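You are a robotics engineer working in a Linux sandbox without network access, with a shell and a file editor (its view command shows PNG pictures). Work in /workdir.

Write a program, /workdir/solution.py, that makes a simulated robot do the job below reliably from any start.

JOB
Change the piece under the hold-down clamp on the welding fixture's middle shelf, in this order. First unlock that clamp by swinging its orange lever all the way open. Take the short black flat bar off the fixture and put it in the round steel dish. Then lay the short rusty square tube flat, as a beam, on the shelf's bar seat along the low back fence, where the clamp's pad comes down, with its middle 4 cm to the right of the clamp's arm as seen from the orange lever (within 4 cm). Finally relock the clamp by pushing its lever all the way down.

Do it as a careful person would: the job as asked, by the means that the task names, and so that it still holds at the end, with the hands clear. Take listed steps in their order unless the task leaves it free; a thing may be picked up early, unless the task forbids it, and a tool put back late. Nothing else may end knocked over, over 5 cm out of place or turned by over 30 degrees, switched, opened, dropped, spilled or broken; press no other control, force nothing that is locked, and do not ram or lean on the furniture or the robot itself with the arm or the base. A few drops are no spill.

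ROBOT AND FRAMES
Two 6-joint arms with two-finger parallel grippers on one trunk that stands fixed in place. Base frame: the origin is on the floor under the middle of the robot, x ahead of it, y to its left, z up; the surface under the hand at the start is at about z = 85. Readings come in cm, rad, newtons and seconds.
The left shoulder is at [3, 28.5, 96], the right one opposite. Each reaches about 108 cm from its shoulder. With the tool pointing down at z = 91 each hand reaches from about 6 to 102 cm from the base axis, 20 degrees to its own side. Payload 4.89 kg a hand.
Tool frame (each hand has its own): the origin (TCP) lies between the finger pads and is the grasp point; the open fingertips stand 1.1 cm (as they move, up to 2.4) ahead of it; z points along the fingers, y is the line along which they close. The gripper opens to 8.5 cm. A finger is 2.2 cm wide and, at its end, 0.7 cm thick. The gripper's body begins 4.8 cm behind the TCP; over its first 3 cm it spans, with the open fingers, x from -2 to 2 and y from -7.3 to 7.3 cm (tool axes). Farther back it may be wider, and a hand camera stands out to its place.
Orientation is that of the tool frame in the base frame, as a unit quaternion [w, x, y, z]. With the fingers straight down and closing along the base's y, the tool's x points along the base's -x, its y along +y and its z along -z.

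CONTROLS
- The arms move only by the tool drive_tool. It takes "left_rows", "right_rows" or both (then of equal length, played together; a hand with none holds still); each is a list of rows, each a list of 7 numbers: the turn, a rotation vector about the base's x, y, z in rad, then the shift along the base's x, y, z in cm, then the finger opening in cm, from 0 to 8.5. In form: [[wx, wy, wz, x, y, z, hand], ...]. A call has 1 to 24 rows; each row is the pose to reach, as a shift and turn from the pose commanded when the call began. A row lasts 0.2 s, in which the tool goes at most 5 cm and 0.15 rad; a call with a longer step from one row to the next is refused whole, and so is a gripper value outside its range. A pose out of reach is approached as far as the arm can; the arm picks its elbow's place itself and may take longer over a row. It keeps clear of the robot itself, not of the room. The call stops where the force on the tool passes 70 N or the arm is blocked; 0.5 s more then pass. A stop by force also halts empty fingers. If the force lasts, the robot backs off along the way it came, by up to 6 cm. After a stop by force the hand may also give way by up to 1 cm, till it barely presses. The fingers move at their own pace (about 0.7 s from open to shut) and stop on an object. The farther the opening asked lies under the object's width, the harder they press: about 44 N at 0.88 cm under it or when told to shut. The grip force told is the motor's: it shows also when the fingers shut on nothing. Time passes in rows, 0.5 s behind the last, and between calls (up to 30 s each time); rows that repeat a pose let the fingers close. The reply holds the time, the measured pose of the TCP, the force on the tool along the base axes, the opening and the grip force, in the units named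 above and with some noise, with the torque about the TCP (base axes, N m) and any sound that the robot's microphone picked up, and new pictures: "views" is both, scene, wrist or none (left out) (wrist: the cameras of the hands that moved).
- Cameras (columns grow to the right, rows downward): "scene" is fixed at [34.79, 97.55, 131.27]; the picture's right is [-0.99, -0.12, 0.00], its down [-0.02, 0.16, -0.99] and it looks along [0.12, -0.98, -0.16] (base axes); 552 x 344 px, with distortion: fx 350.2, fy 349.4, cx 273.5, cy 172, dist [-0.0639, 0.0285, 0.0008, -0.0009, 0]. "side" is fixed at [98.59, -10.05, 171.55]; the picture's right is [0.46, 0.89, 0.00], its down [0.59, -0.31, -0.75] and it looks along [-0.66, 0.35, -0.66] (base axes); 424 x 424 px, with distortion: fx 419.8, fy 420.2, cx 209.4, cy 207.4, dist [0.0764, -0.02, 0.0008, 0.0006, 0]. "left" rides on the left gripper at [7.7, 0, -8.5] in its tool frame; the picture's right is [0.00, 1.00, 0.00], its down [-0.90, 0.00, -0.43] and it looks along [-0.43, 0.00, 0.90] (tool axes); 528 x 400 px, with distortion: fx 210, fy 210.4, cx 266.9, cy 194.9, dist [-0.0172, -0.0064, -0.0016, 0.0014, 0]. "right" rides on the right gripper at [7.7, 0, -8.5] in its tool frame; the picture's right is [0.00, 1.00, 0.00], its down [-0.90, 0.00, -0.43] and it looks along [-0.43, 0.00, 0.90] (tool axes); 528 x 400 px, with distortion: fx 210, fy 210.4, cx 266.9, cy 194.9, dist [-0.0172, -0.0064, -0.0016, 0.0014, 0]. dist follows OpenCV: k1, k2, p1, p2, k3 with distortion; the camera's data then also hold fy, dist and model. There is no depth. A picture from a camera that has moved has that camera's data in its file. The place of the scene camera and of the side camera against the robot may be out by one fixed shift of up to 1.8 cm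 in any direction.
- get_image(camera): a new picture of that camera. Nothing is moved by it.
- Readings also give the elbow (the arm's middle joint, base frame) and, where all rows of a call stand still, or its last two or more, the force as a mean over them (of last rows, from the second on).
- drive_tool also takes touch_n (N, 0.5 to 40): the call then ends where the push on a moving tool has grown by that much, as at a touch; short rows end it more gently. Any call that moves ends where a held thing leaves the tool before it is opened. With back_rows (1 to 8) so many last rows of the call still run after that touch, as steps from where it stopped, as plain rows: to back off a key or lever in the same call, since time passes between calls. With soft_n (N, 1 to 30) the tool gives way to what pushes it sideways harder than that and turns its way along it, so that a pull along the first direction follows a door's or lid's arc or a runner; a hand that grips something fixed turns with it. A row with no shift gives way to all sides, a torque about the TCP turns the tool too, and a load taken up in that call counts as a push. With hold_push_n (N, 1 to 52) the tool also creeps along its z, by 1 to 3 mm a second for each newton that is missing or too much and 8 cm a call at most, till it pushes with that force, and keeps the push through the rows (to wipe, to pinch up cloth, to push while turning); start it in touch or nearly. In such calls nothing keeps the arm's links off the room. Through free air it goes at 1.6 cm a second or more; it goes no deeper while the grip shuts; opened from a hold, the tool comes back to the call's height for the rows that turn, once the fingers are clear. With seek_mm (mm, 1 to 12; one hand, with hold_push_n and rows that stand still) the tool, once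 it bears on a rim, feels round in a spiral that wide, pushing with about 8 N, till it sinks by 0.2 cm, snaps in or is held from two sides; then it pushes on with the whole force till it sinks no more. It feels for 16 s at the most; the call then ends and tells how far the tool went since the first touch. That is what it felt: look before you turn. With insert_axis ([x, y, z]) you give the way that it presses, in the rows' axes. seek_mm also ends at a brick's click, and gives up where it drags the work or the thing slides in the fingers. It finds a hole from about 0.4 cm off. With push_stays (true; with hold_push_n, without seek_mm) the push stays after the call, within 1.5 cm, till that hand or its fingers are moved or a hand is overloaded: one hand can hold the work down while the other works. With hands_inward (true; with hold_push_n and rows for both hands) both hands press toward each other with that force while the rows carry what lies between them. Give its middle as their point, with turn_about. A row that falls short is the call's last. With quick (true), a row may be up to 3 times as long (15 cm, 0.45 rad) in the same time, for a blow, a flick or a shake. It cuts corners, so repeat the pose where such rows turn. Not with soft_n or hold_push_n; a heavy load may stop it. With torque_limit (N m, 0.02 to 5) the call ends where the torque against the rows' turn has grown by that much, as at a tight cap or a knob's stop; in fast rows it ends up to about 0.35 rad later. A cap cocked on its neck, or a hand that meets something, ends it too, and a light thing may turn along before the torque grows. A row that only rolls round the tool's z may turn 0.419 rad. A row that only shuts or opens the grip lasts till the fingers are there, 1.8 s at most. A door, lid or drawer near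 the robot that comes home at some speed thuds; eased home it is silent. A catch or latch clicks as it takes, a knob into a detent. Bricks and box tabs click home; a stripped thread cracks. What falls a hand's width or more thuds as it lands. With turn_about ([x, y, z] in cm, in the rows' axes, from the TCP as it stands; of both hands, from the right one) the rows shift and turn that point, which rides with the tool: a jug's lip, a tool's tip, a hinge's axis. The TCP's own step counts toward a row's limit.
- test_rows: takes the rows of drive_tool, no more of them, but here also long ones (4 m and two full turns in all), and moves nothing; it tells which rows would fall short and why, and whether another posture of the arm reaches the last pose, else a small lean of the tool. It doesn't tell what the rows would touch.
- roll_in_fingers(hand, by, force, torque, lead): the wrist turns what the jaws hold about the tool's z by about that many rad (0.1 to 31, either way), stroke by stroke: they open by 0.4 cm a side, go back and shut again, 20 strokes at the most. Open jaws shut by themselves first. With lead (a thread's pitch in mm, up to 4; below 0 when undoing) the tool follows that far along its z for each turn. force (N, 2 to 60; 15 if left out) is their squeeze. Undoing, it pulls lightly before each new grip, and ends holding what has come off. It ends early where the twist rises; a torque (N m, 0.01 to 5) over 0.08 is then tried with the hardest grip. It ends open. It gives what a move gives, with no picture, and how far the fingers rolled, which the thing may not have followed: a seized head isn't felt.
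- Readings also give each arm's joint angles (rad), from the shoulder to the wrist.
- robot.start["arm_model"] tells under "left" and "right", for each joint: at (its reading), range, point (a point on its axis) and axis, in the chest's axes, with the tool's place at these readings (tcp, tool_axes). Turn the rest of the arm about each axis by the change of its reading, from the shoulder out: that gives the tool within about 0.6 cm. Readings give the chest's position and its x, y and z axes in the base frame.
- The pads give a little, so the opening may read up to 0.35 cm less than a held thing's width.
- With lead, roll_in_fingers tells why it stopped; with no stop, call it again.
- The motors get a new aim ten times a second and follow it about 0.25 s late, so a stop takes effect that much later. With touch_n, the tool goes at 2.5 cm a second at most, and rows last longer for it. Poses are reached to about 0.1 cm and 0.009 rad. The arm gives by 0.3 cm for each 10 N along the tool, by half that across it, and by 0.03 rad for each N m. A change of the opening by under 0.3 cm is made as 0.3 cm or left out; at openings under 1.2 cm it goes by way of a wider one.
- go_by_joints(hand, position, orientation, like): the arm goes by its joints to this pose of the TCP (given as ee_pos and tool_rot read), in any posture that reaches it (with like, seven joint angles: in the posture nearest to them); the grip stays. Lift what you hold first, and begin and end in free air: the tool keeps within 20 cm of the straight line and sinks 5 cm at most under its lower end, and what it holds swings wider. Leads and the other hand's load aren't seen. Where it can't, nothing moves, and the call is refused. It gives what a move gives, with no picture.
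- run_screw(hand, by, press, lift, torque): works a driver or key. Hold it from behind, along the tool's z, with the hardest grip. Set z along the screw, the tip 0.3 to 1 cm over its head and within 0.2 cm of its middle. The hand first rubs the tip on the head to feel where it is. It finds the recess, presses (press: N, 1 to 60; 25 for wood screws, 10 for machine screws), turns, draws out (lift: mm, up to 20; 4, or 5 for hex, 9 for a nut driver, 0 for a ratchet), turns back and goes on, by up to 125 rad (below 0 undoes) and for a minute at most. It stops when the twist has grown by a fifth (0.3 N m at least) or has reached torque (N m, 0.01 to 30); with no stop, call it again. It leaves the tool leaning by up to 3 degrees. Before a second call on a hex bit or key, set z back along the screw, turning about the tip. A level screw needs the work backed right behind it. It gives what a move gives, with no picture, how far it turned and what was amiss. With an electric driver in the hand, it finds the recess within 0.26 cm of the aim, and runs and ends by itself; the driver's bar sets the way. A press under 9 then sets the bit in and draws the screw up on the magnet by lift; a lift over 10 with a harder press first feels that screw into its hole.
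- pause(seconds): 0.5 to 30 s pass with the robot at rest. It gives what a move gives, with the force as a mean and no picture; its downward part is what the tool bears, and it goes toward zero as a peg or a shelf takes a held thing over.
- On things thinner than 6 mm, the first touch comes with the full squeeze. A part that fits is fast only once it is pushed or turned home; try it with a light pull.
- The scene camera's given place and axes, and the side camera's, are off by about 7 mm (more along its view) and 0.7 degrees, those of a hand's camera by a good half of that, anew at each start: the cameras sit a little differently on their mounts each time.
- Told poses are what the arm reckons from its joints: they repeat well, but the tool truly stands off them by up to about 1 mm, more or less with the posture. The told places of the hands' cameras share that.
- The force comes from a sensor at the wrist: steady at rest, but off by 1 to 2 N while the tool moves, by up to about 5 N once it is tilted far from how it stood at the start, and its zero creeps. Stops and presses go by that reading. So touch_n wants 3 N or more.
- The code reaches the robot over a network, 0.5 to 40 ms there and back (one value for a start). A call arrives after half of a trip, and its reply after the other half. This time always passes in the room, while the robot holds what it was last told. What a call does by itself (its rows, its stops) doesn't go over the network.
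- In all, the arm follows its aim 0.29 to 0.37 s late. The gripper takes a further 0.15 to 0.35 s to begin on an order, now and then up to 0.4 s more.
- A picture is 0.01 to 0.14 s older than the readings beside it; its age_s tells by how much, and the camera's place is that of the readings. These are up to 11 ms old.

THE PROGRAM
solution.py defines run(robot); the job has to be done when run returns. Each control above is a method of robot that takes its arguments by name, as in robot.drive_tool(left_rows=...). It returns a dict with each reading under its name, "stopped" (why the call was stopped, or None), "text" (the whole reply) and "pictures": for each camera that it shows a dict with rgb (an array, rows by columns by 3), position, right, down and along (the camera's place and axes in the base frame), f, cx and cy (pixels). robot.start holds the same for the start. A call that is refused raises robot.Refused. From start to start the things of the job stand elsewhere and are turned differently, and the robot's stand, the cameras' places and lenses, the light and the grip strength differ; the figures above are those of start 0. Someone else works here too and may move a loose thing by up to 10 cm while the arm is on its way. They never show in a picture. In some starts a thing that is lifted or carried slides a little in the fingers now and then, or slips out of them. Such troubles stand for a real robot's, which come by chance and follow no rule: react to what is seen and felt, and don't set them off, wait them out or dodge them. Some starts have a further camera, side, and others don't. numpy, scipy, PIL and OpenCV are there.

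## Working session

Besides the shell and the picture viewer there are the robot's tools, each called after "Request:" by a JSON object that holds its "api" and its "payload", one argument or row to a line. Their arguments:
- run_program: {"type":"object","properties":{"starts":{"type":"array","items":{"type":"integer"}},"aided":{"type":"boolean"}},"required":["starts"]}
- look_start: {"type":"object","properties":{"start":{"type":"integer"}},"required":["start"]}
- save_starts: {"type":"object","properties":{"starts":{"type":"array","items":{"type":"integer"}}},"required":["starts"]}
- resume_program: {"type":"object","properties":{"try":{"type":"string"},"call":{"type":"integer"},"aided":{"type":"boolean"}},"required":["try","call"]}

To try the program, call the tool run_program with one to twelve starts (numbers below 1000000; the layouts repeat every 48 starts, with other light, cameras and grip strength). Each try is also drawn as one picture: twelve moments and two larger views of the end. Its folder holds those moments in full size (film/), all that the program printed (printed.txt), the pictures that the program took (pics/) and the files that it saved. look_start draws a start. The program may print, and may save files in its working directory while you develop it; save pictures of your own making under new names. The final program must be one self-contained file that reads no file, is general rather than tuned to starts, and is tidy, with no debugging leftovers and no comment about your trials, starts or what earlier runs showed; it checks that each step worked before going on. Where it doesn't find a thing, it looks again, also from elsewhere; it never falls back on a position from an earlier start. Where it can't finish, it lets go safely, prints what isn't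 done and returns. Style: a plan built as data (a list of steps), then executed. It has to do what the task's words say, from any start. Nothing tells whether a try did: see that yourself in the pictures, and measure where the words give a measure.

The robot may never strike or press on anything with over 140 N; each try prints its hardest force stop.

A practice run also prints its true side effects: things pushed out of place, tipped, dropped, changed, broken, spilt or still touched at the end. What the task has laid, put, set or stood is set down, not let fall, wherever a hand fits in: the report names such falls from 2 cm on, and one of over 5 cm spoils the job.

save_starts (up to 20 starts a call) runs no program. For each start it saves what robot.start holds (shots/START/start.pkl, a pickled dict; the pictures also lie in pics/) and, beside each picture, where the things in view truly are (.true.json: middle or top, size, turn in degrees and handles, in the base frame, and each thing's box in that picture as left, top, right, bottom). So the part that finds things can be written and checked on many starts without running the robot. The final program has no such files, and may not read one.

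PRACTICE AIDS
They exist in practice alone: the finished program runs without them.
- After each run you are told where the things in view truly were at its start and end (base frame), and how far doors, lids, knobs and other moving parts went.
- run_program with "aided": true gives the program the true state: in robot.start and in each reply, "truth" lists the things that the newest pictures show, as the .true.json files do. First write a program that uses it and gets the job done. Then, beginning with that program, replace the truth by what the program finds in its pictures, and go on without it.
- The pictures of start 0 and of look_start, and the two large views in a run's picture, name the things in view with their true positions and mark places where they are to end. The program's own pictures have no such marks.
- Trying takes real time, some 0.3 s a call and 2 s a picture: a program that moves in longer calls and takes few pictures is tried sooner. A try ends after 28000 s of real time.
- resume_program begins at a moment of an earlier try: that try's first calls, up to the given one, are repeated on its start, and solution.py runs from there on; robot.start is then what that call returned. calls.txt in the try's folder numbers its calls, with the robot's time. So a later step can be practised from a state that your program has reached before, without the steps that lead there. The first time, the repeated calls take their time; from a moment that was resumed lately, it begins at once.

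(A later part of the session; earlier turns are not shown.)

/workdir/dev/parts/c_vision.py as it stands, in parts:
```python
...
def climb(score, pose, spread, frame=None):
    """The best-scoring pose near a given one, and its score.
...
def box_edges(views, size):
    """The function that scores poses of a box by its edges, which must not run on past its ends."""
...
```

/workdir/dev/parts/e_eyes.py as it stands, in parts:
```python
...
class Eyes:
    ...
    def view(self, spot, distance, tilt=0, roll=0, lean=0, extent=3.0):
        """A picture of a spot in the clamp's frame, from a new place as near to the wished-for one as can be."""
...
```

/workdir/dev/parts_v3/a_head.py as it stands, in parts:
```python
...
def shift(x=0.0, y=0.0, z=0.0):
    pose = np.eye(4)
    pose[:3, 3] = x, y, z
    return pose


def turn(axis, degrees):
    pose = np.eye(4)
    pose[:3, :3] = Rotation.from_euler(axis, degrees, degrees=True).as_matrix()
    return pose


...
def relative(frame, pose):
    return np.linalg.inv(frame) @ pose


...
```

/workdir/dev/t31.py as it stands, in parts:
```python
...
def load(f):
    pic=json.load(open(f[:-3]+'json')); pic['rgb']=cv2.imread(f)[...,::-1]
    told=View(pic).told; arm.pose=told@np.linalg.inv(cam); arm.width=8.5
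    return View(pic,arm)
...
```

```bash
cd /workdir && cat dev/parts/c_vision.py
```

```text
# ------------------------------------------------------------------ finding the fixture

Blob = namedtuple("Blob", "view pixel match")


def handle_outline(view, clamp, angle=LEVER_SHUT):
    """The pixels that the orange handle covers; its edges are well rounded."""
    half = HANDLE_SIZE / 2
    points = [sign * (half - 0.4 * (1 - face)) for face in np.eye(3) for sign in itertools.product((-1, 1), repeat=3)]
    return view.outline(apply(clamp @ turn("y", angle) @ shift(*HANDLE_MIDDLE), points))


def overlap(first, second):
    return np.count_nonzero(first & second) / max(np.count_nonzero(first | second), 1)


def clamp_behind(view, pixel):
    """The clamp's frame if its shut handle is what shows at that pixel."""
    point = view.on_level(pixel[None], TABLE_Z - TABLE_TOP + HANDLE_MIDDLE[2])[0]
    return shift(*point - HANDLE_MIDDLE)


def handle_blobs(view):
    """The orange patches in a picture that have the shape of the shut handle."""
    labels, _ = ndimage.label(view.orange())
    blobs = []
    for label in np.flatnonzero(np.bincount(labels.ravel()) > 20)[1:]:
        patch = labels == label
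        pixel = np.argwhere(patch).mean(axis=0)[::-1]
        blobs.append(Blob(view, pixel, overlap(patch, handle_outline(view, clamp_behind(view, pixel)))))
    return [blob for blob in blobs if blob.match > 0.45]


def spot_clamp(views):
    """The clamp's frame, roughly, from where at least two pictures show its handle; or None."""
    blobs = [blob for view in views for blob in handle_blobs(view)]

    def errors(clamp, group):
        middle = apply(clamp, [HANDLE_MIDDLE])[0]
        return np.array([(blob.view.project(middle) - blob.pixel) / blob.view.focus for blob in group])

    guesses = [clamp_behind(blob.view, blob.pixel) for blob in blobs]
    groups = [[blob for blob, error in zip(blobs, errors(guess, blobs)) if np.hypot(*error) < 0.06]
              for guess in guesses]
    support = [sum(blob.match for blob in group) for group in groups]
    if max(support, default=0) < 1.45:
        return None
    best = np.argmax(support)
    fit = least_squares(lambda place: errors(shift(*place) @ guesses[best], groups[best]).ravel(), [0.0, 0.0])
    return shift(*fit.x) @ guesses[best]


def table_holes(view, clamp):
    """The pixels of the middles of the holes in the table's free front part."""
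    step = 0.125
    xs, ys = np.arange(TABLE_FRONT + 0.5, PLATE_FRONT - 1.5, step), np.arange(TABLE_RIGHT, TABLE_LEFT, step)
    table = clamp @ shift(z=TABLE_TOP)
    shade, seen = view.plan(table, xs, ys)
    along_x, along_y = np.gradient(shade.mean(axis=-1), step)
    lines = (along_x + 1j * along_y) ** 2 / (along_x ** 2 + along_y ** 2 + 0.3 ** 2)    # which way edges run
    offsets = np.add.outer(np.arange(-10, 11), 1j * np.arange(-10, 11)) * step
    ring = np.exp(2j * np.angle(offsets) - ((np.abs(offsets) - HOLE_RADIUS) / 0.15) ** 2)
    ring /= np.abs(ring).sum()
    roundness = cv2.filter2D(lines.real, -1, ring.real) + cv2.filter2D(lines.imag, -1, ring.imag)
    roundness *= ndimage.minimum_filter(seen, 21) > 0.99
    peaks = np.argwhere((roundness > 0.35) & (roundness == ndimage.maximum_filter(roundness, 21)))
    rows, columns = np.clip(peaks, 1, np.array(roundness.shape) - 2).T

    def summit(down, right):
        before, after = roundness[rows - down, columns - right], roundness[rows + down, columns + right]
        return step * (after - before) / (4 * roundness[rows, columns] - 2 * before - 2 * after + 1e-6)

    return view.project(apply(table, np.column_stack([xs[rows] + summit(1, 0), ys[columns] + summit(0, 1), 0 * rows])))


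def calibrate(views, clamp):
    """Corrects the mounts of the hands' cameras until the table's holes show on a true grid.

    Returns the clamp's frame, turned square to that grid.
    """
    arms = list({view.arm.side: view.arm for view in views}.values())
    holes = [table_holes(view, clamp) for view in views]
    if sum(len(pixels) for pixels in holes) < 60:
        raise Trouble("too few of the table's holes can be seen")
    points = np.vstack([view.on_level(pixels, TABLE_Z) for view, pixels in zip(views, holes) if len(pixels)])

    def phases(yaw):
        return np.exp(2j * np.pi * apply(turn("z", -yaw), points)[:, :2] / HOLE_PITCH).mean(axis=0)

    yaw = max(np.arange(-20, 20.1, 0.25), key=lambda yaw: np.abs(phases(yaw)).sum())
    grid = turn("z", yaw) @ shift(*np.angle(phases(yaw)) * HOLE_PITCH / (2 * np.pi), TABLE_Z)
    nodes = np.round(apply(np.linalg.inv(grid), points) / HOLE_PITCH) * HOLE_PITCH
    nodes = np.split(nodes, np.cumsum([len(pixels) for pixels in holes])[:-1])

    def errors(values):
        for arm, change in zip(arms, values[3:].reshape(-1, 6)):
            arm.mount = shift(*change[:3]) @ turn("xyz", change[3:])
        frame = grid @ shift(*values[:2]) @ turn("z", values[2])
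        return np.concatenate([(view.project(apply(frame, spots)) - pixels).ravel()
                               for view, spots, pixels in zip(views, nodes, holes)] + [0.3 * values[3:]])

    fit = least_squares(errors, np.zeros(3 + 6 * len(arms)), loss="cauchy", f_scale=0.4)
    DEBUG.update(fit=fit, holes=holes, grid=grid @ shift(*fit.x[:2]) @ turn("z", fit.x[2]))
    if np.median(np.abs(errors(fit.x))) > 0.6:
        raise Trouble("the table's holes do not show on a grid")
    for arm in arms:
        arm.table_tone = np.median(np.vstack([
            view.sample(view.tone, view.project(apply(grid, spots + (2.5, 0, 0)))[None])[0]
            for view, spots in zip(views, nodes) if view.arm is arm and len(spots)] or [arm.table_tone]), axis=0)
    return shift(*clamp[:3, 3]) @ turn("z", yaw + fit.x[2])
DEBUG = {}


# ------------------------------------------------------------------ fitting shapes to edges

FAINT_EDGE = 0.05       # a slope of a picture's shade, per pixel, that counts as half an edge
LEVEL = np.array([0.2, 0.2, 0, 0, 0, 2.0])      # the spread of the search for a thing on a known level


def stretches(*points):
    """A line through points, cut into stretches (n x 2 x 3) about 3 cm long."""
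    cuts = [np.linspace(a, b, max(round(np.linalg.norm(np.subtract(b, a)) / 3), 1) + 1)
            for a, b in zip(points, points[1:])]
    return np.array([line[index:index + 2] for line in cuts for index in range(len(line) - 1)])


def edge_strength(view, poses, lines):
    """For each pose and stretch: how clearly an edge runs there, and how well it can be seen, both up to 1."""
    ends = view.project(apply(poses, lines.reshape(-1, 3))).astype(np.float32).reshape(len(poses), -1, 2, 2)
    run = ends[:, :, 1:] - ends[:, :, :1]
    pixels = ends[:, :, :1] + np.linspace(0.08, 0.92, 8, dtype=np.float32)[:, None] * run
    length = np.linalg.norm(run, axis=-1, keepdims=True)
    slopes, seen = view.sample(view.slopes, pixels), view.sample(view.clear, pixels)
    across = (slopes[..., :3] * run[..., 1:] - slopes[..., 3:] * run[..., :1]) / (length + 1e-3)
    across *= (seen / (np.linalg.norm(slopes, axis=-1) + FAINT_EDGE))[..., None]
    return (np.linalg.norm(across.sum(axis=2), axis=-1) / (seen.sum(axis=2) + 1e-3),
            seen.mean(axis=2) * np.minimum(length[..., 0, 0] / 10, 1))


def match(views, poses, lines, weigh=lambda cameras: 1.0):
    """For each pose, how well the pictures bear out a shape's edges; weigh(cameras) tells which count."""
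    if len(poses) > 2000:
        return np.concatenate([match(views, part, lines, weigh) for part in np.array_split(poses, len(poses) // 1000)])
    total, count, least = np.zeros(len(poses)), 0.0, 1.0
    for view in views:
        strength, seen = edge_strength(view, poses, lines)
        weights = weigh(apply(np.linalg.inv(poses), view.pose[None, :3, 3])[:, 0]) * np.ones_like(seen)
        total += (strength * seen * weights).sum(axis=1)
        count += (seen * np.maximum(weights, 0)).sum(axis=1)
        least = np.maximum(least, 0.7 * np.maximum(weights, 0).sum(axis=1))
    return total / np.maximum(count, least)


def climb(score, pose, spread, frame=None):
    """The best-scoring pose near a given one, and its score.

    spread tells how far to look along and round the axes of frame (the base's, at the pose).
    """
    random = np.random.default_rng(0)
    frame = shift(*pose[:3, 3]) if frame is None else frame
    for scale in 0.75 ** np.arange(10):
        steps = np.vstack([np.zeros(6), random.normal(size=(30 * np.count_nonzero(spread), 6)) * spread * scale])
        nudges = np.tile(np.eye(4), (len(steps), 1, 1))
        nudges[:, :3, :3] = Rotation.from_rotvec(steps[:, 3:], degrees=True).as_matrix()
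        nudges[:, :3, 3] = steps[:, :3]
        poses = frame @ nudges @ relative(frame, pose)
        scores = score(poses)
        pose = poses[scores.argmax()]
    return pose, scores.max()


def lattice(frame, area, steps, yaws=(0,)):
    """Poses all over an area (x from, x to, y from, y to) of a frame's xy plane."""
    low, high = np.reshape(area, (2, 2)).T
    reach = np.linalg.norm(high - low) / 2
    grid = np.stack(np.meshgrid(*(np.arange(-reach, reach, step) for step in steps), [0.0]), axis=-1).reshape(-1, 3)
    stacks = []
    for yaw in yaws:
        points = apply(shift(*(low + high) / 2) @ turn("z", yaw), grid)
        points = points[((points[:, :2] > low) & (points[:, :2] < high)).all(axis=1)]
        stacks.append(np.tile(frame @ turn("z", yaw), (len(points), 1, 1)))
        stacks[-1][:, :3, 3] = apply(frame, points)
    return np.concatenate(stacks)


def best_apart(poses, scores, count):
    """The best-scoring poses, leaving out those close to a better one."""
    poses, chosen = poses[np.argsort(-scores)[:200 * count]], []
    while len(poses) and len(chosen) < count:
        chosen.append(poses[0])
        poses = poses[(gap(poses, poses[0])[0] > 1.0) | (np.abs(poses[:, :3, 0] @ poses[0, :3, 0]) < 0.985)]
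    return chosen


# ------------------------------------------------------------------ finding the loose things

TONES = {BAR.name: (-0.35, -0.052), TUBE.name: (-0.07, 0.066)}      # brightness and redness, against the table's
TONE_SPREAD = np.array([0.5, 0.025])        # shadows change the brightness much and the redness little
CLEAR, FAINT = 0.36, 0.21       # the score of a sighting that leaves no doubt, and the least that may be true

Sighting = namedtuple("Sighting", "score piece")


def box_edges(views, size):
    """The function that scores poses of a box by its edges, which must not run on past its ends."""
    lines, faces, worth = [], [], []
    for axis, signs in itertools.product(range(3), itertools.product((-1, 1), repeat=2)):
        face, way = np.insert(signs, axis, 0), np.eye(3)[axis]
        middle, half = face * size / 2, size[axis] / 2
        beyond = [(-half - 3, -half - 0.5, -0.5), (half + 0.5, half + 3, -0.5)]
        spans = [(-half, half, 1.5)] if axis else [(-half, half, 1.0), *beyond]
        for first, last, weight in spans:
            for line in stretches(middle + first * way, middle + last * way):
                lines.append(line)
                faces.append(face)
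                worth.append(weight)

    def weigh(cameras):
        facing = (cameras[:, None] * np.array(faces) > size / 2).sum(axis=-1)
        return np.array([0.0, 1.0, 0.6])[facing] * worth

    return lambda poses: match(views, poses, np.array(lines), weigh)


def likeness(views, poses, piece):
    """For each pose, how well the top face shows the piece's colour, up to 1."""
    length, width, height = piece.size
    spots = [(x * (length / 2 - 0.6), y * (width / 2 - 0.5), height / 2)
             for x in np.linspace(-1, 1, 9) for y in (-1, 1)]
    total, count = np.zeros(len(poses)), 0.0
    for view in views:
        pixels = view.project(apply(poses, spots))
        errors = (view.sample(view.tone, pixels) - view.arm.table_tone - TONES[piece.name]) / TONE_SPREAD
        seen = view.sample(view.clear, pixels)
        total, count = total + (seen * np.exp(-0.5 * (errors ** 2).sum(axis=-1))).sum(axis=1), count + seen.sum(axis=1)
    return (total / np.maximum(count, 0.7 * len(spots))) ** 0.75


def tipped(poses, size, clamp):
    """Level poses on the base plate, tipped down to the table where their middle is out over its edge."""
    edge = clamp @ shift(PLATE_FRONT, 0, PLATE_TOP)
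    local = relative(edge, poses)
    overhang = np.abs(local[:, 0, :2]) @ size[:2] / 2 - local[:, 0, 3]
    angles = np.arcsin((PLATE_TOP - TABLE_TOP) / np.maximum(overhang, 2.5)) * (local[:, 0, 3] < 0)
    tips = np.tile(np.eye(4), (len(poses), 1, 1))
    tips[:, :3, :3] = Rotation.from_rotvec(np.outer(angles, (0, -1, 0))).as_matrix()
    return edge @ tips @ local


def find_box(views, piece, clamp, floor, area):
    """The likeliest poses, with their scores, of a piece that lies on a floor with its middle in an area."""
    _, width, height = piece.size
    edges = box_edges(views, piece.size)

    def lie(poses):
        return tipped(poses, piece.size, clamp) if floor == PLATE_TOP else poses

    def score(poses):
        return edges(lie(poses)) * likeness(views, lie(poses), piece)

    sides = np.vstack([stretches((-4.5, y, height / 2), (4.5, y, height / 2)) for y in (-width / 2, width / 2)])
    poses = lattice(clamp @ shift(z=floor + height / 2), area, (2.5, 0.3), range(0, 180, 4))
    alike = likeness(views, lie(poses), piece) if len(poses) else np.empty(0)
    poses, alike = poses[alike > 0.35], alike[alike > 0.35]
    if not len(poses):
        return []
    rough = best_apart(poses, match(views, lie(poses), sides) * alike, 60)
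    slid = np.array([pose @ shift(x) for pose in rough for x in np.arange(-4, 4.1, 0.25)])
    found = [climb(score, pose, LEVEL) for pose in best_apart(slid, score(slid), 6)]
    return [(best, lie(pose[None])[0]) for pose, best in found]


def places(room):
    """Where a piece may lie: the height of its underside and the area of its middle, in the clamp's frame."""
    found = [(SHELF_TOP, (SHELF_FRONT, FENCE_FACE - 0.4, SHELF_RIGHT - 0.5, SHELF_LEFT)),
             (TABLE_TOP, (TABLE_FRONT + 2, PLATE_FRONT - 0.5, TABLE_RIGHT + 2, TABLE_LEFT)),
             (PLATE_TOP, (PLATE_FRONT - 6, 14, -30, 30))]
    if room.dish is not None:
        x, y, z = room.local(room.dish)[:3, 3]
        found.append((z + DISH_SEAT_Z - 0.4, (x - 1.5, x + 1.5, y - 1.5, y + 1.5)))
    return found


def can_lie(piece, floor, room):
    """Whether a piece that seems to lie on a floor can really do so."""
    xs = apply(np.linalg.inv(room.clamp), corners(piece))[:, 0]
    if floor == TABLE_TOP:
        return (xs.mean() > TABLE_FRONT + 2 and xs.max() < PLATE_FRONT + 0.6
                and (room.dish is None or gap(piece.pose, room.dish)[0] > DISH_RIM))
    return floor != PLATE_TOP or xs.max() > PLATE_FRONT - 0.3


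def sightings(views, piece, room, reach=None):
    """Where the piece may lie now, within reach of where it was or anywhere; a fallen bar may stand on edge."""
    length, width, height = piece.size
    sizes = {0: piece.size, 90: np.array([length, height, width])} if width > height else {0: piece.size}
    near = None if reach is None else room.local(piece.pose)[:3, 3]
    found = []
    for (floor, area), (roll, size) in itertools.product(places(room), sizes.items()):
        if roll and floor == SHELF_TOP:
            continue
        if reach is not None:
            area = np.clip(np.reshape(area, (2, 2)), near[:2, None] - reach, near[:2, None] + reach)
            if abs(near[2] - floor) > 8 or np.ptp(area, axis=1).min() < 0.5:
                continue
        clutter = SHELF_CLUTTER + room.clamp_boxes() if floor == SHELF_TOP else LOW_CLUTTER
        box, bare = piece._replace(size=size), [view.without(room.clamp, clutter) for view in views]
        found += [Sighting(score - 0.05 * bool(roll), piece._replace(pose=pose @ turn("x", roll)))
                  for score, pose in find_box(bare, box, room.clamp, floor, area)
                  if can_lie(box._replace(pose=pose), floor, room)]
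    DEBUG["piece"] = sorted([(s, p.pose) for s, p in found], key=lambda entry: -entry[0])
    return found


def likeliest(found):
    return max(found, key=lambda seen: seen.score, default=Sighting(0.0, None))


def find_piece(views, piece, room, reach=None):
    """The likeliest sighting of a piece; if it is looked for near where it was, with the same end and side up."""
    score, seen = likeliest(sightings(views, piece, room, reach))
    if seen is not None and reach is not None:
        rolls = range(0, 360, 180 if piece.size[1] > piece.size[2] else 90)
        alike = [seen.pose @ turn("z", end) @ turn("x", roll) for end in (0, 180) for roll in rolls]
        seen = seen._replace(pose=min(alike, key=lambda pose: gap(pose, piece.pose)[1]))
    return Sighting(score, seen)


def fit_held(view, load):
    """The piece in the hand as it lies now: it may be off along its length, or turned between the fingers."""
    edges, meant = box_edges([view], load.size), view.tool @ load.pose

    def score(poses):
        """Of poses that look alike, the one nearest to the meant grip is believed."""
        slide = np.abs(relative(poses, view.tool) - np.linalg.inv(load.pose))[:, :3, 3]
        return edges(poses) - slide @ (0.06, 0.2, 0.2) - 0.005 * gap(poses, meant)[1]

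    turned = [view.tool @ turn("y", angle) @ shift(z=z) @ load.pose
              for angle in range(-18, 19, 2) for z in (-0.2, 0, 0.2)]
    poses = np.array([pose @ shift(x) for pose in turned for x in np.arange(-4, 4.01, 0.1)])
    pose, _ = climb(score, poses[score(poses).argmax()], np.array([0.1, 0.07, 0.1, 0, 1.0, 0]), view.tool)
    DEBUG["held"] = score(pose[None])[0], score(meant[None])[0]
    pose = relative(view.tool, pose)
    return load._replace(pose=shift(y=load.pose[1, 3] - pose[1, 3]) @ pose)


def find_dish(views, room):
    """The pose of the dish's foot, near where it was if that is known; or None."""
    ring = np.array([(np.cos(angle), np.sin(angle), 0) for angle in np.linspace(0, 2 * np.pi, 25)])
    rim = np.vstack([stretches(*ring * (DISH_RIM + side) + (0, 0, DISH_HEIGHT - 0.1)) for side in (-0.3, 0.2)])

    def score(poses):
        return match(views, poses, rim)

    area = np.array([(TABLE_FRONT + 2, PLATE_FRONT - 6), (TABLE_RIGHT, TABLE_LEFT)])
    if room.dish is not None:
        area[1] = room.local(room.dish)[1, 3] + np.array([-11, 11])
    poses = lattice(room.clamp @ shift(z=TABLE_TOP), area, (0.35, 0.35))
    found = [climb(score, pose, LEVEL * (1, 1, 0, 0, 0, 0)) for pose in best_apart(poses, score(poses), 3)]
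    DEBUG["dish"] = found
    pose, best = max(found, key=lambda entry: entry[1])
    unmoved = room.dish is not None and gap(pose, room.dish)[0] < 1.0
    return pose if best > (0.3 if unmoved else 0.45) else None


def fit_lever(views, clamp):
    """The lever's angle, which is that of a stop if it is close to one; None if the handle does not show."""
    angles = np.arange(LEVER_SHUT - 5, LEVER_OPEN + 6, 0.5)
    scores = np.zeros(len(angles))
    for view in views:
        outlines = [handle_outline(view, clamp, angle) & (view.clear > 0) for angle in angles]
        orange = view.orange() & ndimage.binary_dilation(np.any(outlines, axis=0), iterations=3)
        scores = np.maximum(scores, [overlap(orange, outline) * (outline.sum() > 300) for outline in outlines])
    angle = angles[scores.argmax()]
    DEBUG["lever"] = scores.max(), angle
    if scores.max() < 0.65:
        return None
    return LEVER_SHUT if angle < LEVER_SHUT + 3.2 else LEVER_OPEN if angle > LEVER_OPEN - 3.2 else angle


def fit_clamp(views, rough):
    """The clamp's frame, from the edges of the shelf, of the clamp's foot and of the fence; or None."""
    def level(z, *points):
        return stretches(*[(x, y, z) for x, y in points])

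    lines = np.vstack([
        level(SHELF_TOP, (6, SHELF_RIGHT), (SHELF_FRONT, SHELF_RIGHT), (SHELF_FRONT, -2.5)),
        level(SHELF_TOP + 0.3, (2.85, -0.8), (2.85, -2.4), (-5.1, -2.4), (-5.1, -0.6)),
        level(FENCE_TOP, (FENCE_FACE, FENCE_RIGHT), (FENCE_FACE, 1.0))])

    def score(poses):
        return match(views, poses, lines)

    poses = lattice(rough, (-2.5, 2.5, -2.5, 2.5), (0.1, 0.1))
    clamp, best = climb(score, poses[score(poses).argmax()], LEVEL * (0.3, 0.3, 0, 0, 0, 0))
    DEBUG["clamp"] = best, np.sort(score(poses[gap(poses, clamp)[0] > 0.45]))[-1]
    return clamp if best > 0.5 else None
```

```bash
cd /workdir && cat dev/parts/e_eyes.py; cat dev/v1.py; cat dev/t26.py; grep -v route runs/025_start2002/log.txt | tail -40
```

```text
# ------------------------------------------------------------------ looking

CAMERA = np.array([7.7, 0.0, -8.5])             # the hand's camera in the tool frame
SIGHT = np.array([-0.26, 0.0, 0.966])           # its line of sight that passes clear of the fingers

# What to look at (in the clamp's frame), from how far, and the hand's tilt and roll for it.
TABLE_SIGHTS = [((-17, 2, TABLE_TOP), 42, 15, -45), ((-17, -14, TABLE_TOP), 42, 0, 0),
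                ((-17, -32, TABLE_TOP), 42, 15, 45)]
SHELF_SIGHTS = [((4, -2, SHELF_TOP), 27, 30, 0), ((4, -2, SHELF_TOP), 27, 30, 90)]
PLATE_SIGHTS = [((5, -13, TABLE_TOP), 36, 45, 0), ((5, 12, TABLE_TOP), 36, 45, 0)]
# Where to search for a lost piece, and the score from which a sighting is then followed up.
SEARCHES = [(TABLE_SIGHTS, CLEAR), (SHELF_SIGHTS, CLEAR), (PLATE_SIGHTS, FAINT + 0.03)]


class Eyes:
    """Takes the cameras to where they can see, and keeps the room up to date."""

    def __init__(self, robot, room):
        self.robot, self.room = robot, room
        self.left, self.right = room.arms
        self.measured = False       # whether the fixture's place is known exactly
        self.tried = []             # the pieces as they seemed to lie before each move

    def view(self, spot, distance, tilt=0, roll=0, lean=0, extent=3.0):
        """A picture of a spot in the clamp's frame, from a new place as near to the wished-for one as can be."""
        room = self.room
        point = apply(room.clamp, [spot])[0]
        choices = np.array(list(itertools.product(
            (-15, 0, 15, 30, 45, 60), range(-135, 181, 45), (-40, -20, 0, 20, 40), (1.0, 1.25))))
        poses = np.tile(np.eye(4), (len(choices), 1, 1))
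        poses[:, :3, :3] = (room.clamp[:3, :3] @ Rotation.from_euler(
            "YXZ", choices[:, [0, 2, 1]] * [-1, 1, 1], degrees=True).as_matrix() @ DOWN[:3, :3])
        cameras = point - distance * choices[:, 3:] * (poses[:, :3, :3] @ SIGHT)
        poses[:, :3, 3] = cameras - poses[:, :3, :3] @ CAMERA
        costs = np.abs(choices - [tilt, roll, lean, 1.0]) @ [1.0, 0.4, 1.0, 80.0]
        shares = np.linspace(0.3, 1, 15)[:, None]
        sight = room.fixture_distance(point + shares * (cameras[:, None] - point))
        costs += 40 * np.maximum(extent * (1 - shares[:, 0]) + 0.5 - sight, 0).max(axis=1)
        ranked = []
        for arm, extra in ((self.left, 0), (self.right, 40)):
            free = room.free_at(arm, poses, opening=8.5, load=arm.load)
            stale = 40 * np.all(np.transpose(gap(poses, arm.pose)) < (5, 20), axis=1)
            ranked += [(costs[index] + stale[index] + extra, index, arm)
                       for index in np.flatnonzero(free > room.MARGIN)]
        for _, index, arm in sorted(ranked, key=lambda entry: entry[0])[:4]:
            arm.opening = 8.5 if arm.load is None else arm.opening
            with suppress(NoWay):
                room.travel(arm, poses[index])
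                return arm.look()
        raise NoWay("no camera can be taken to where it should look")

    def find_fixture(self):
        """Places the clamp roughly, calibrates the hands' cameras on the table, then measures the clamp."""
        room = self.room
        views = [arm.look() for arm in room.arms]
        fixed = [View(self.robot.get_image(camera=name)["pictures"][name])
                 for name in self.robot.start["pictures"] if name not in ("left", "right")]
        room.clamp = spot_clamp(views + fixed)
        for tilt, y in ((25, 20), (25, 0), (10, 35), (45, 15)):
            if room.clamp is None:
                room.travel(self.left, shift(34, y, 142) @ turn("y", -tilt) @ DOWN)
                views.append(self.left.look())
                room.clamp = spot_clamp(views + fixed)
        if room.clamp is None:
            raise Trouble("the middle clamp's orange lever is nowhere to be seen")
        table = self.views(TABLE_SIGHTS)
        room.clamp = calibrate(views + table, room.clamp)
        shelf = self.views(SHELF_SIGHTS)
        clamp = fit_clamp(shelf, room.clamp)
        if clamp is None:
            raise Trouble("the shelf could not be measured")
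        room.clamp = clamp
        room.dish = find_dish(table, room)
        for piece, pictures in ((TUBE, table), (BAR, shelf)):
            score, seen = find_piece(pictures, piece, room)
            self.note(piece, seen if score > FAINT else None)
        self.measured = True

    def views(self, sights):
        """Pictures from as many of the sights as can be reached."""
        views = []
        for sight in sights:
            with suppress(NoWay):
                views.append(self.view(*sight))
        return views

    def note(self, piece, seen):
        if seen is None:
            self.room.pieces.pop(piece.name, None)
        else:
            self.room.pieces[piece.name] = seen
        return seen

    def close_view(self, pose, again=False):
        spot = self.room.local(pose)[:3, 3]
        if spot[2] > SHELF_TOP - 3:
            return self.view(spot + (0, -1, 0), 24, tilt=15, roll=45 if again else 90)
        return self.view(spot, 27, tilt=30 * again, roll=45 * again, extent=6.0)

    def confirm(self, piece, sure=True):
        """Looks closely at where a piece is thought to be; twice, unless it surely was there and still is.

        A sighting counts for more where the piece surely was, and for less where moves came to nothing.
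        """
        room, expected = self.room, self.note(piece, piece)
        views = [self.close_view(piece.pose)]
        if room.in_dish(piece.pose):
            room.dish = find_dish(views, room)
        score, seen = find_piece(views, piece, room, reach=10)
        if score < CLEAR or not sure or gap(seen.pose, piece.pose)[0] > 2:
            piece = self.note(piece, seen if score > CLEAR else piece)
            views.append(self.close_view(piece.pose, again=True))
            score, seen = find_piece(views, piece, room, reach=6)

        def seen_as(other):
            return seen is not None and seen.name == other.name and gap(seen.pose, other.pose)[0] < 1.0

        failures = min(sum(map(seen_as, self.tried)), 4)
        return Sighting(score + 0.08 * (sure and seen_as(expected)) - 0.05 * failures, seen)

    def search(self, piece):
        """Yields sightings of a piece from close by: where it was last seen, then wherever it seems to show."""
        room, leads = self.room, []
        if piece.name in room.pieces:
            yield self.confirm(room.pieces[piece.name])
        for sights, least in SEARCHES:
            leads += sightings(self.views(sights), piece, room)
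            for _ in range(3):
                score, lead = likeliest(leads)
                if score > least:
                    yield self.confirm(lead, sure=False)
                    leads = [other for other in leads if gap(other.piece.pose, lead.pose)[0] > 5]

    def locate(self, piece):
        """The piece as it lies now; None if there are only faint sightings, the best of which is noted."""
        best = Sighting(FAINT, None)
        for seen in self.search(piece):
            best = likeliest([best, seen])
            self.note(piece, best.piece)
            if best.score > CLEAR:
                return best.piece
        if best.piece is None:
            raise Trouble(f"the {piece.name} is nowhere to be seen")
        return None

    def locate_dish(self):
        room = self.room
        if room.dish is not None:
            room.dish = find_dish([self.close_view(room.dish)], room)
        if room.dish is None:
            room.dish = find_dish(self.views(TABLE_SIGHTS), room)
        if room.dish is None:
            raise Trouble("the dish is nowhere to be seen")

    def lever_angle(self):
        room = self.room
        for roll, lean in ((90, 20), (45, 0), (-45, -20)):
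            room.lever = fit_lever([self.view((-5, 0, 1), 26, tilt=30, roll=roll, lean=lean)], room.clamp)
            if room.lever is not None:
                return room.lever
        raise Trouble("the lever's angle could not be seen")
WX,WZ,WA=0.06,0.05,0.005
def fit_held(view, load):
    edges, meant = box_edges([view], load.size), view.tool @ load.pose
    weights = np.array([WX, WZ, WZ]) + 0.15 * np.abs(load.pose[1, :3])

    def score(poses):
        slide = np.abs(relative(poses, view.tool) - np.linalg.inv(load.pose))[:, :3, 3]
        return edges(poses) - slide @ weights - WA * gap(poses, meant)[1]

    turned = [view.tool @ turn("y", angle) @ shift(z=z) @ load.pose
              for angle in range(-24, 25, 2) for z in np.arange(-0.4, 2.3, 0.2)]
    poses = (np.array(turned)[:, None] @ [shift(x) for x in np.arange(-4, 4.01, 0.1)]).reshape(-1, 4, 4)
    pose, _ = climb(score, poses[score(poses).argmax()], np.array([0.1, 0.07, 0.1, 0, 1.0, 0]), view.tool)
    DEBUG["held"] = score(pose[None])[0], score(meant[None])[0]
    pose = relative(view.tool, pose)
    return load._replace(pose=shift(y=load.pose[1, 3] - pose[1, 3]) @ pose)
"""held fits, with the nominal pose displaced along the piece"""
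import sys,json,time; sys.path.insert(0,'/workdir/dev')
from data import *
from multiprocessing import Pool
N={'flat bar':'flat bar','square tube':'rusty tube end'}
def cases():
    f='/workdir/dev/held.pkl'
    if os.path.exists(f): return pickle.load(open(f,'rb'))
    G={}; load_code(G); out=[]
    for d in runs():
        if d[14:17]<'012': continue
        V,c=prepared(G,d)
        for v in V:
            t=v.load and v.truth.get(N[v.load.name])
            if t and v.opening>0.7: out.append((d[14:],v.r,v.arm.mount,t))
    pickle.dump(out,open(f,'wb')); return out
C=cases()
def job(a):
    var,k=a; G={}; load_code(G); exec(var,G); out=[]
    for d,r,mount,t in C[k::2]:
        arm=FakeArm(r['side']); arm.pose=r['tool']; arm.width=r['opening']; arm.mount=mount
        v=G['View'](r['pic'],arm); L=G['Piece'](*r['load']); T=G['relative'](v.tool,G['shift'](*t['centre']))[:3,3]; E=[]
        for dx in (0,-3,2):
            f=G['fit_held'](v,L._replace(pose=L.pose@G['shift'](dx))); E.append(L.pose[:3,:3].T@(f.pose[:3,3]-T))
            if dx==0: ang=G['gap'](f.pose,L.pose)[1]; sc=G['DEBUG']['held'][0]
        out.append((d,r['call'],L.name[:4],L.pose[:3,:3].T@(T-L.pose[:3,3]),np.array(E),ang,sc))
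    return out
if __name__=='__main__':
  with Pool(2) as p:
    for var in sys.argv[1:]:
        R=sum(p.map(job,[(open(var).read() if var.endswith('.py') else var,k) for k in (0,1)]),[])
        E=np.linalg.norm(np.array([r[4] for r in R]),axis=-1); print(var,len(R),'\n',np.percentile(E,[50,90,100],axis=0).T.round(2).tolist())
        for r in sorted(R,key=lambda r:-np.linalg.norm(r[4][0]))[:6]: print('  ',*r[:3],'true-nom',r[3],'err',r[4][0],'ang %.0f sc %.2f'%r[5:7],np.linalg.norm(r[4],axis=1))
        print('  largest true-nom',[(r[0],r[3].round(1).tolist(),round(r[5])) for r in sorted(R,key=lambda r:-np.linalg.norm(r[3]))[:6]])
    look [97]
  V held BAD square tube moved [-0.06  0.    0.65] 11.5 err [ 0.03  0.02 -1.17] [0.44 0.16]
    feel False [99] left at [ 9.75 -8.41 -2.25] err [-0.03 -0.02 -0.04] F [-0.33 -0.19 -0.91] w 2.52
      [100] stop: stopped in row 5 (left hand): touch [] F [0.1, -0.2, -0.7] at [ 9.75 -8.33 -2.27]
    feel True [100] left at [ 9.75 -8.33 -2.27] err [0. 0. 0.] F [ 0.1 -0.2 -0.7] w 2.52
    feel False [102] left at [ 9.75 -8.43 -2.2 ] err [-0.03 -0.04  0.01] F [ 0.2  -0.59 -1.17] w 2.52
    feel False [103] left at [  6.99 -13.4   -2.05] err [ 0.01 -0.   -0.04] F [-0.06 -0.06 -0.7 ] w 2.52
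Trying to lay the tube on the bar seat: the square tube came to bear too high up.
    travel [107] left at [  7.   -13.4   -2.01] err [ 0.02 -0.    0.  ] F [-0.3 -0.3 -0.9] w 2.52 z [ 0.17  0.2  -0.97] clk 240.9
    look [108]
  V held BAD square tube moved [-0.11  0.    0.2 ] 2.8 err [-0.07  0.07 -1.12] [0.48 0.29]
    feel False [110] left at [ 9.82 -8.62 -2.17] err [ 0.04 -0.01  0.04] F [ 0.38 -0.26 -1.15] w 2.52
      [111] stop: stopped in row 5 (left hand): touch [] F [0.0, -0.2, 0.6] at [ 9.79 -8.53 -2.26]
    feel True [111] left at [ 9.79 -8.53 -2.26] err [0. 0. 0.] F [ 0.  -0.2  0.6] w 2.52
    feel False [113] left at [ 9.79 -8.64 -2.21] err [ 0.01 -0.03 -0.  ] F [ 0.39 -0.26 -1.23] w 2.52
    feel False [114] left at [  7.01 -13.68  -2.06] err [ 0.03 -0.07 -0.05] F [ 0.1  -0.01 -1.18] w 2.52
Trying to lay the tube on the bar seat: the square tube came to bear too high up.
Trying to lay the tube on the bar seat: there is no place to set the square tube down.
Trying to lay the tube on the bar seat: there is no place to set the square tube down.
Trying to lay the tube on the bar seat: there is no place to set the square tube down.
Trying to lay the tube on the bar seat: there is no place to set the square tube down.
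Trying to lay the tube on the bar seat: there is no place to set the square tube down.
Trying to lay the tube on the bar seat: there is no place to set the square tube down.
Trying to lay the tube on the bar seat: there is no place to set the square tube down.
Trying to lay the tube on the bar seat: there is no place to set the square tube down.
Trying to lay the tube on the bar seat: there is no place to set the square tube down.
Trying to lay the tube on the bar seat: there is no place to set the square tube down.
Trying to lay the tube on the bar seat: there is no place to set the square tube down.
Trying to lay the tube on the bar seat: there is no place to set the square tube down.
Trying to lay the tube on the bar seat: there is no place to set the square tube down.
Trying to lay the tube on the bar seat: there is no place to set the square tube down.
Trying to lay the tube on the bar seat: there is no place to set the square tube down.
Trying to lay the tube on the bar seat: there is no place to set the square tube down.
Trying to lay the tube on the bar seat: there is no place to set the square tube down.
While withdrawing: there is no place to set the square tube down.
While withdrawing: there is no place to set the square tube down.
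While withdrawing: there is no place to set the square tube down.
    travel [154] right at [-16.72 -66.84  14.89] err [ 0.04  0.01 -0.01] F [ 0.4 -0.4 -1. ] w 8.52 z [-0. -0. -1.] clk 301.8
Not done: lay the tube on the bar seat; relock the middle clamp; see that both pieces are still in place; take the hands away.
clock 301.8 calls 154 cpu 39.0
```

```bash
cd /workdir/dev && export OMP_NUM_THREADS=1 OPENBLAS_NUM_THREADS=1 && cat > v2.py <<'EOF'
def fit_held(view, load):
    edges, meant = box_edges([view], load.size), view.tool @ load.pose
    def score(poses):
        slide = np.abs(relative(poses, view.tool) - np.linalg.inv(load.pose))[:, :3, 3]
        return edges(poses) - slide[:,0]*0.06 - np.minimum(0.2*slide[:,1:].sum(axis=1), CAP) - 0.005 * gap(poses, meant)[1]
    turned = [view.tool @ turn("y", angle) @ shift(z=z) @ load.pose
              for angle in range(-18, 19, 2) for z in np.arange(-0.2, 2.1, 0.2)]
    poses = (np.array(turned)[:, None] @ [shift(x) for x in np.arange(-4, 4.01, 0.1)]).reshape(-1, 4, 4)
    pose, _ = climb(score, poses[score(poses).argmax()], np.array([0.1, 0.07, 0.1, 0, 1.0, 0]), view.tool)
    DEBUG["held"] = score(pose[None])[0], score(meant[None])[0]
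    pose = relative(view.tool, pose)
    return load._replace(pose=shift(y=load.pose[1, 3] - pose[1, 3]) @ pose)
EOF
for c in 0.1 0.16 0.22; do (echo "CAP=$c"; cat v2.py) > v2_$c.py; done; time python t26.py pass v2_0.1.py v2_0.16.py v2_0.22.py
```

```text
pass 65 
 [[0.15, 0.45, 1.17], [0.33, 3.47, 5.74], [0.23, 2.12, 2.69]]
   025_start2002 97 squa true-nom [-0.09  0.02 -1.82] err [ 0.04 -0.02  1.17] ang 12 sc 0.44 [1.17 2.33 1.17]
   025_start2002 108 squa true-nom [-0.3   0.07 -1.29] err [ 0.17 -0.07  1.12] ang 3 sc 0.47 [1.14 2.61 2.59]
   019_start7 85 flat true-nom [ 0.28 -0.06 -0.96] err [-0.11  0.06  1.01] ang 1 sc 0.44 [1.02 3.47 1.  ]
   019_start7 74 flat true-nom [-0.02 -0.01  0.04] err [0.28 0.01 0.55] ang 8 sc 0.34 [0.62 3.47 1.61]
   022_start13 85 squa true-nom [-0.15  0.08 -0.68] err [ 0.2  -0.08  0.49] ang 2 sc 0.55 [0.53 2.53 0.72]
   022_start8 71 flat true-nom [ 0.09  0.02 -0.08] err [-0.19 -0.02 -0.44] ang 8 sc 0.66 [0.47 0.47 0.56]
  largest true-nom [('025_start2002', [-0.1, 0.0, -1.8], 12), ('025_start2002', [-0.3, 0.1, -1.3], 3), ('012_start13', [0.4, 1.0, 0.0], 11), ('020_start31', [-0.2, -0.1, 1.0], 9), ('019_start7', [0.3, -0.1, -1.0], 1), ('022_start13', [-0.1, 0.1, -0.7], 2)]
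v2_0.1.py 65 
 [[0.17, 0.51, 1.96], [0.33, 3.39, 5.74], [0.28, 2.16, 2.69]]
   022_start8 101 squa true-nom [ 0.12 -0.01  0.02] err [ 0.73  0.01 -1.82] ang 0 sc 0.52 [1.96 5.37 2.24]
   018_start9 67 squa true-nom [-0.09  0.03 -0.33] err [ 0.98 -0.03 -1.53] ang 3 sc 0.47 [1.82 5.01 2.17]
   019_start7 85 flat true-nom [ 0.28 -0.06 -0.96] err [-0.11  0.06  1.01] ang 1 sc 0.44 [1.02 3.47 1.  ]
   019_start7 289 squa true-nom [-0.03 -0.02 -0.05] err [ 0.42  0.02 -0.78] ang 1 sc 0.52 [0.89 5.01 1.6 ]
   025_start7 94 squa true-nom [ 0.01 -0.05 -0.03] err [ 0.35  0.05 -0.74] ang 1 sc 0.54 [0.82 0.82 1.21]
   019_start7 74 flat true-nom [-0.02 -0.01  0.04] err [0.28 0.01 0.55] ang 8 sc 0.34 [0.62 3.47 1.61]
  largest true-nom [('025_start2002', [-0.1, 0.0, -1.8], 4), ('025_start2002', [-0.3, 0.1, -1.3], 12), ('012_start13', [0.4, 1.0, 0.0], 11), ('020_start31', [-0.2, -0.1, 1.0], 9), ('019_start7', [0.3, -0.1, -1.0], 1), ('022_start13', [-0.1, 0.1, -0.7], 2)]
v2_0.16.py 65 
 [[0.15, 0.42, 1.14], [0.32, 3.39, 5.74], [0.26, 2.17, 2.69]]
   025_start2002 108 squa true-nom [-0.3   0.07 -1.29] err [ 0.17 -0.07  1.12] ang 3 sc 0.47 [1.14 2.61 2.59]
   019_start7 85 flat true-nom [ 0.28 -0.06 -0.96] err [-0.11  0.06  1.01] ang 1 sc 0.44 [1.02 3.47 1.  ]
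   019_start7 74 flat true-nom [-0.02 -0.01  0.04] err [0.28 0.01 0.55] ang 8 sc 0.34 [0.62 3.47 1.61]
   022_start13 85 squa true-nom [-0.15  0.08 -0.68] err [ 0.2  -0.08  0.49] ang 2 sc 0.55 [0.53 2.53 0.72]
   022_start8 71 flat true-nom [ 0.09  0.02 -0.08] err [-0.19 -0.02 -0.44] ang 8 sc 0.66 [0.47 0.47 0.56]
   014_start5 55 flat true-nom [0.12 0.   0.02] err [-0.47  0.01 -0.02] ang 0 sc 0.67 [0.47 3.03 0.47]
  largest true-nom [('025_start2002', [-0.1, 0.0, -1.8], 4), ('025_start2002', [-0.3, 0.1, -1.3], 3), ('012_start13', [0.4, 1.0, 0.0], 11), ('020_start31', [-0.2, -0.1, 1.0], 9), ('019_start7', [0.3, -0.1, -1.0], 1), ('022_start13', [-0.1, 0.1, -0.7], 2)]
v2_0.22.py 65 
 [[0.15, 0.42, 1.14], [0.32, 3.39, 5.74], [0.26, 2.16, 2.69]]
   025_start2002 108 squa true-nom [-0.3   0.07 -1.29] err [ 0.17 -0.07  1.12] ang 3 sc 0.47 [1.14 2.61 2.59]
   019_start7 85 flat true-nom [ 0.28 -0.06 -0.96] err [-0.11  0.06  1.01] ang 1 sc 0.44 [1.02 3.47 1.  ]
   019_start7 74 flat true-nom [-0.02 -0.01  0.04] err [0.28 0.01 0.55] ang 8 sc 0.34 [0.62 3.47 1.61]
   022_start13 85 squa true-nom [-0.15  0.08 -0.68] err [ 0.2  -0.08  0.49] ang 2 sc 0.55 [0.53 2.53 0.72]
   022_start8 71 flat true-nom [ 0.09  0.02 -0.08] err [-0.19 -0.02 -0.44] ang 8 sc 0.66 [0.47 0.47 0.56]
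   014_start5 55 flat true-nom [0.12 0.   0.02] err [-0.47  0.01 -0.02] ang 0 sc 0.67 [0.47 3.03 0.47]
  largest true-nom [('025_start2002', [-0.1, 0.0, -1.8], 4), ('025_start2002', [-0.3, 0.1, -1.3], 3), ('012_start13', [0.4, 1.0, 0.0], 11), ('020_start31', [-0.2, -0.1, 1.0], 9), ('019_start7', [0.3, -0.1, -1.0], 1), ('022_start13', [-0.1, 0.1, -0.7], 2)]
real	3m49.147s
user	7m1.124s
sys	0m23.971s
```

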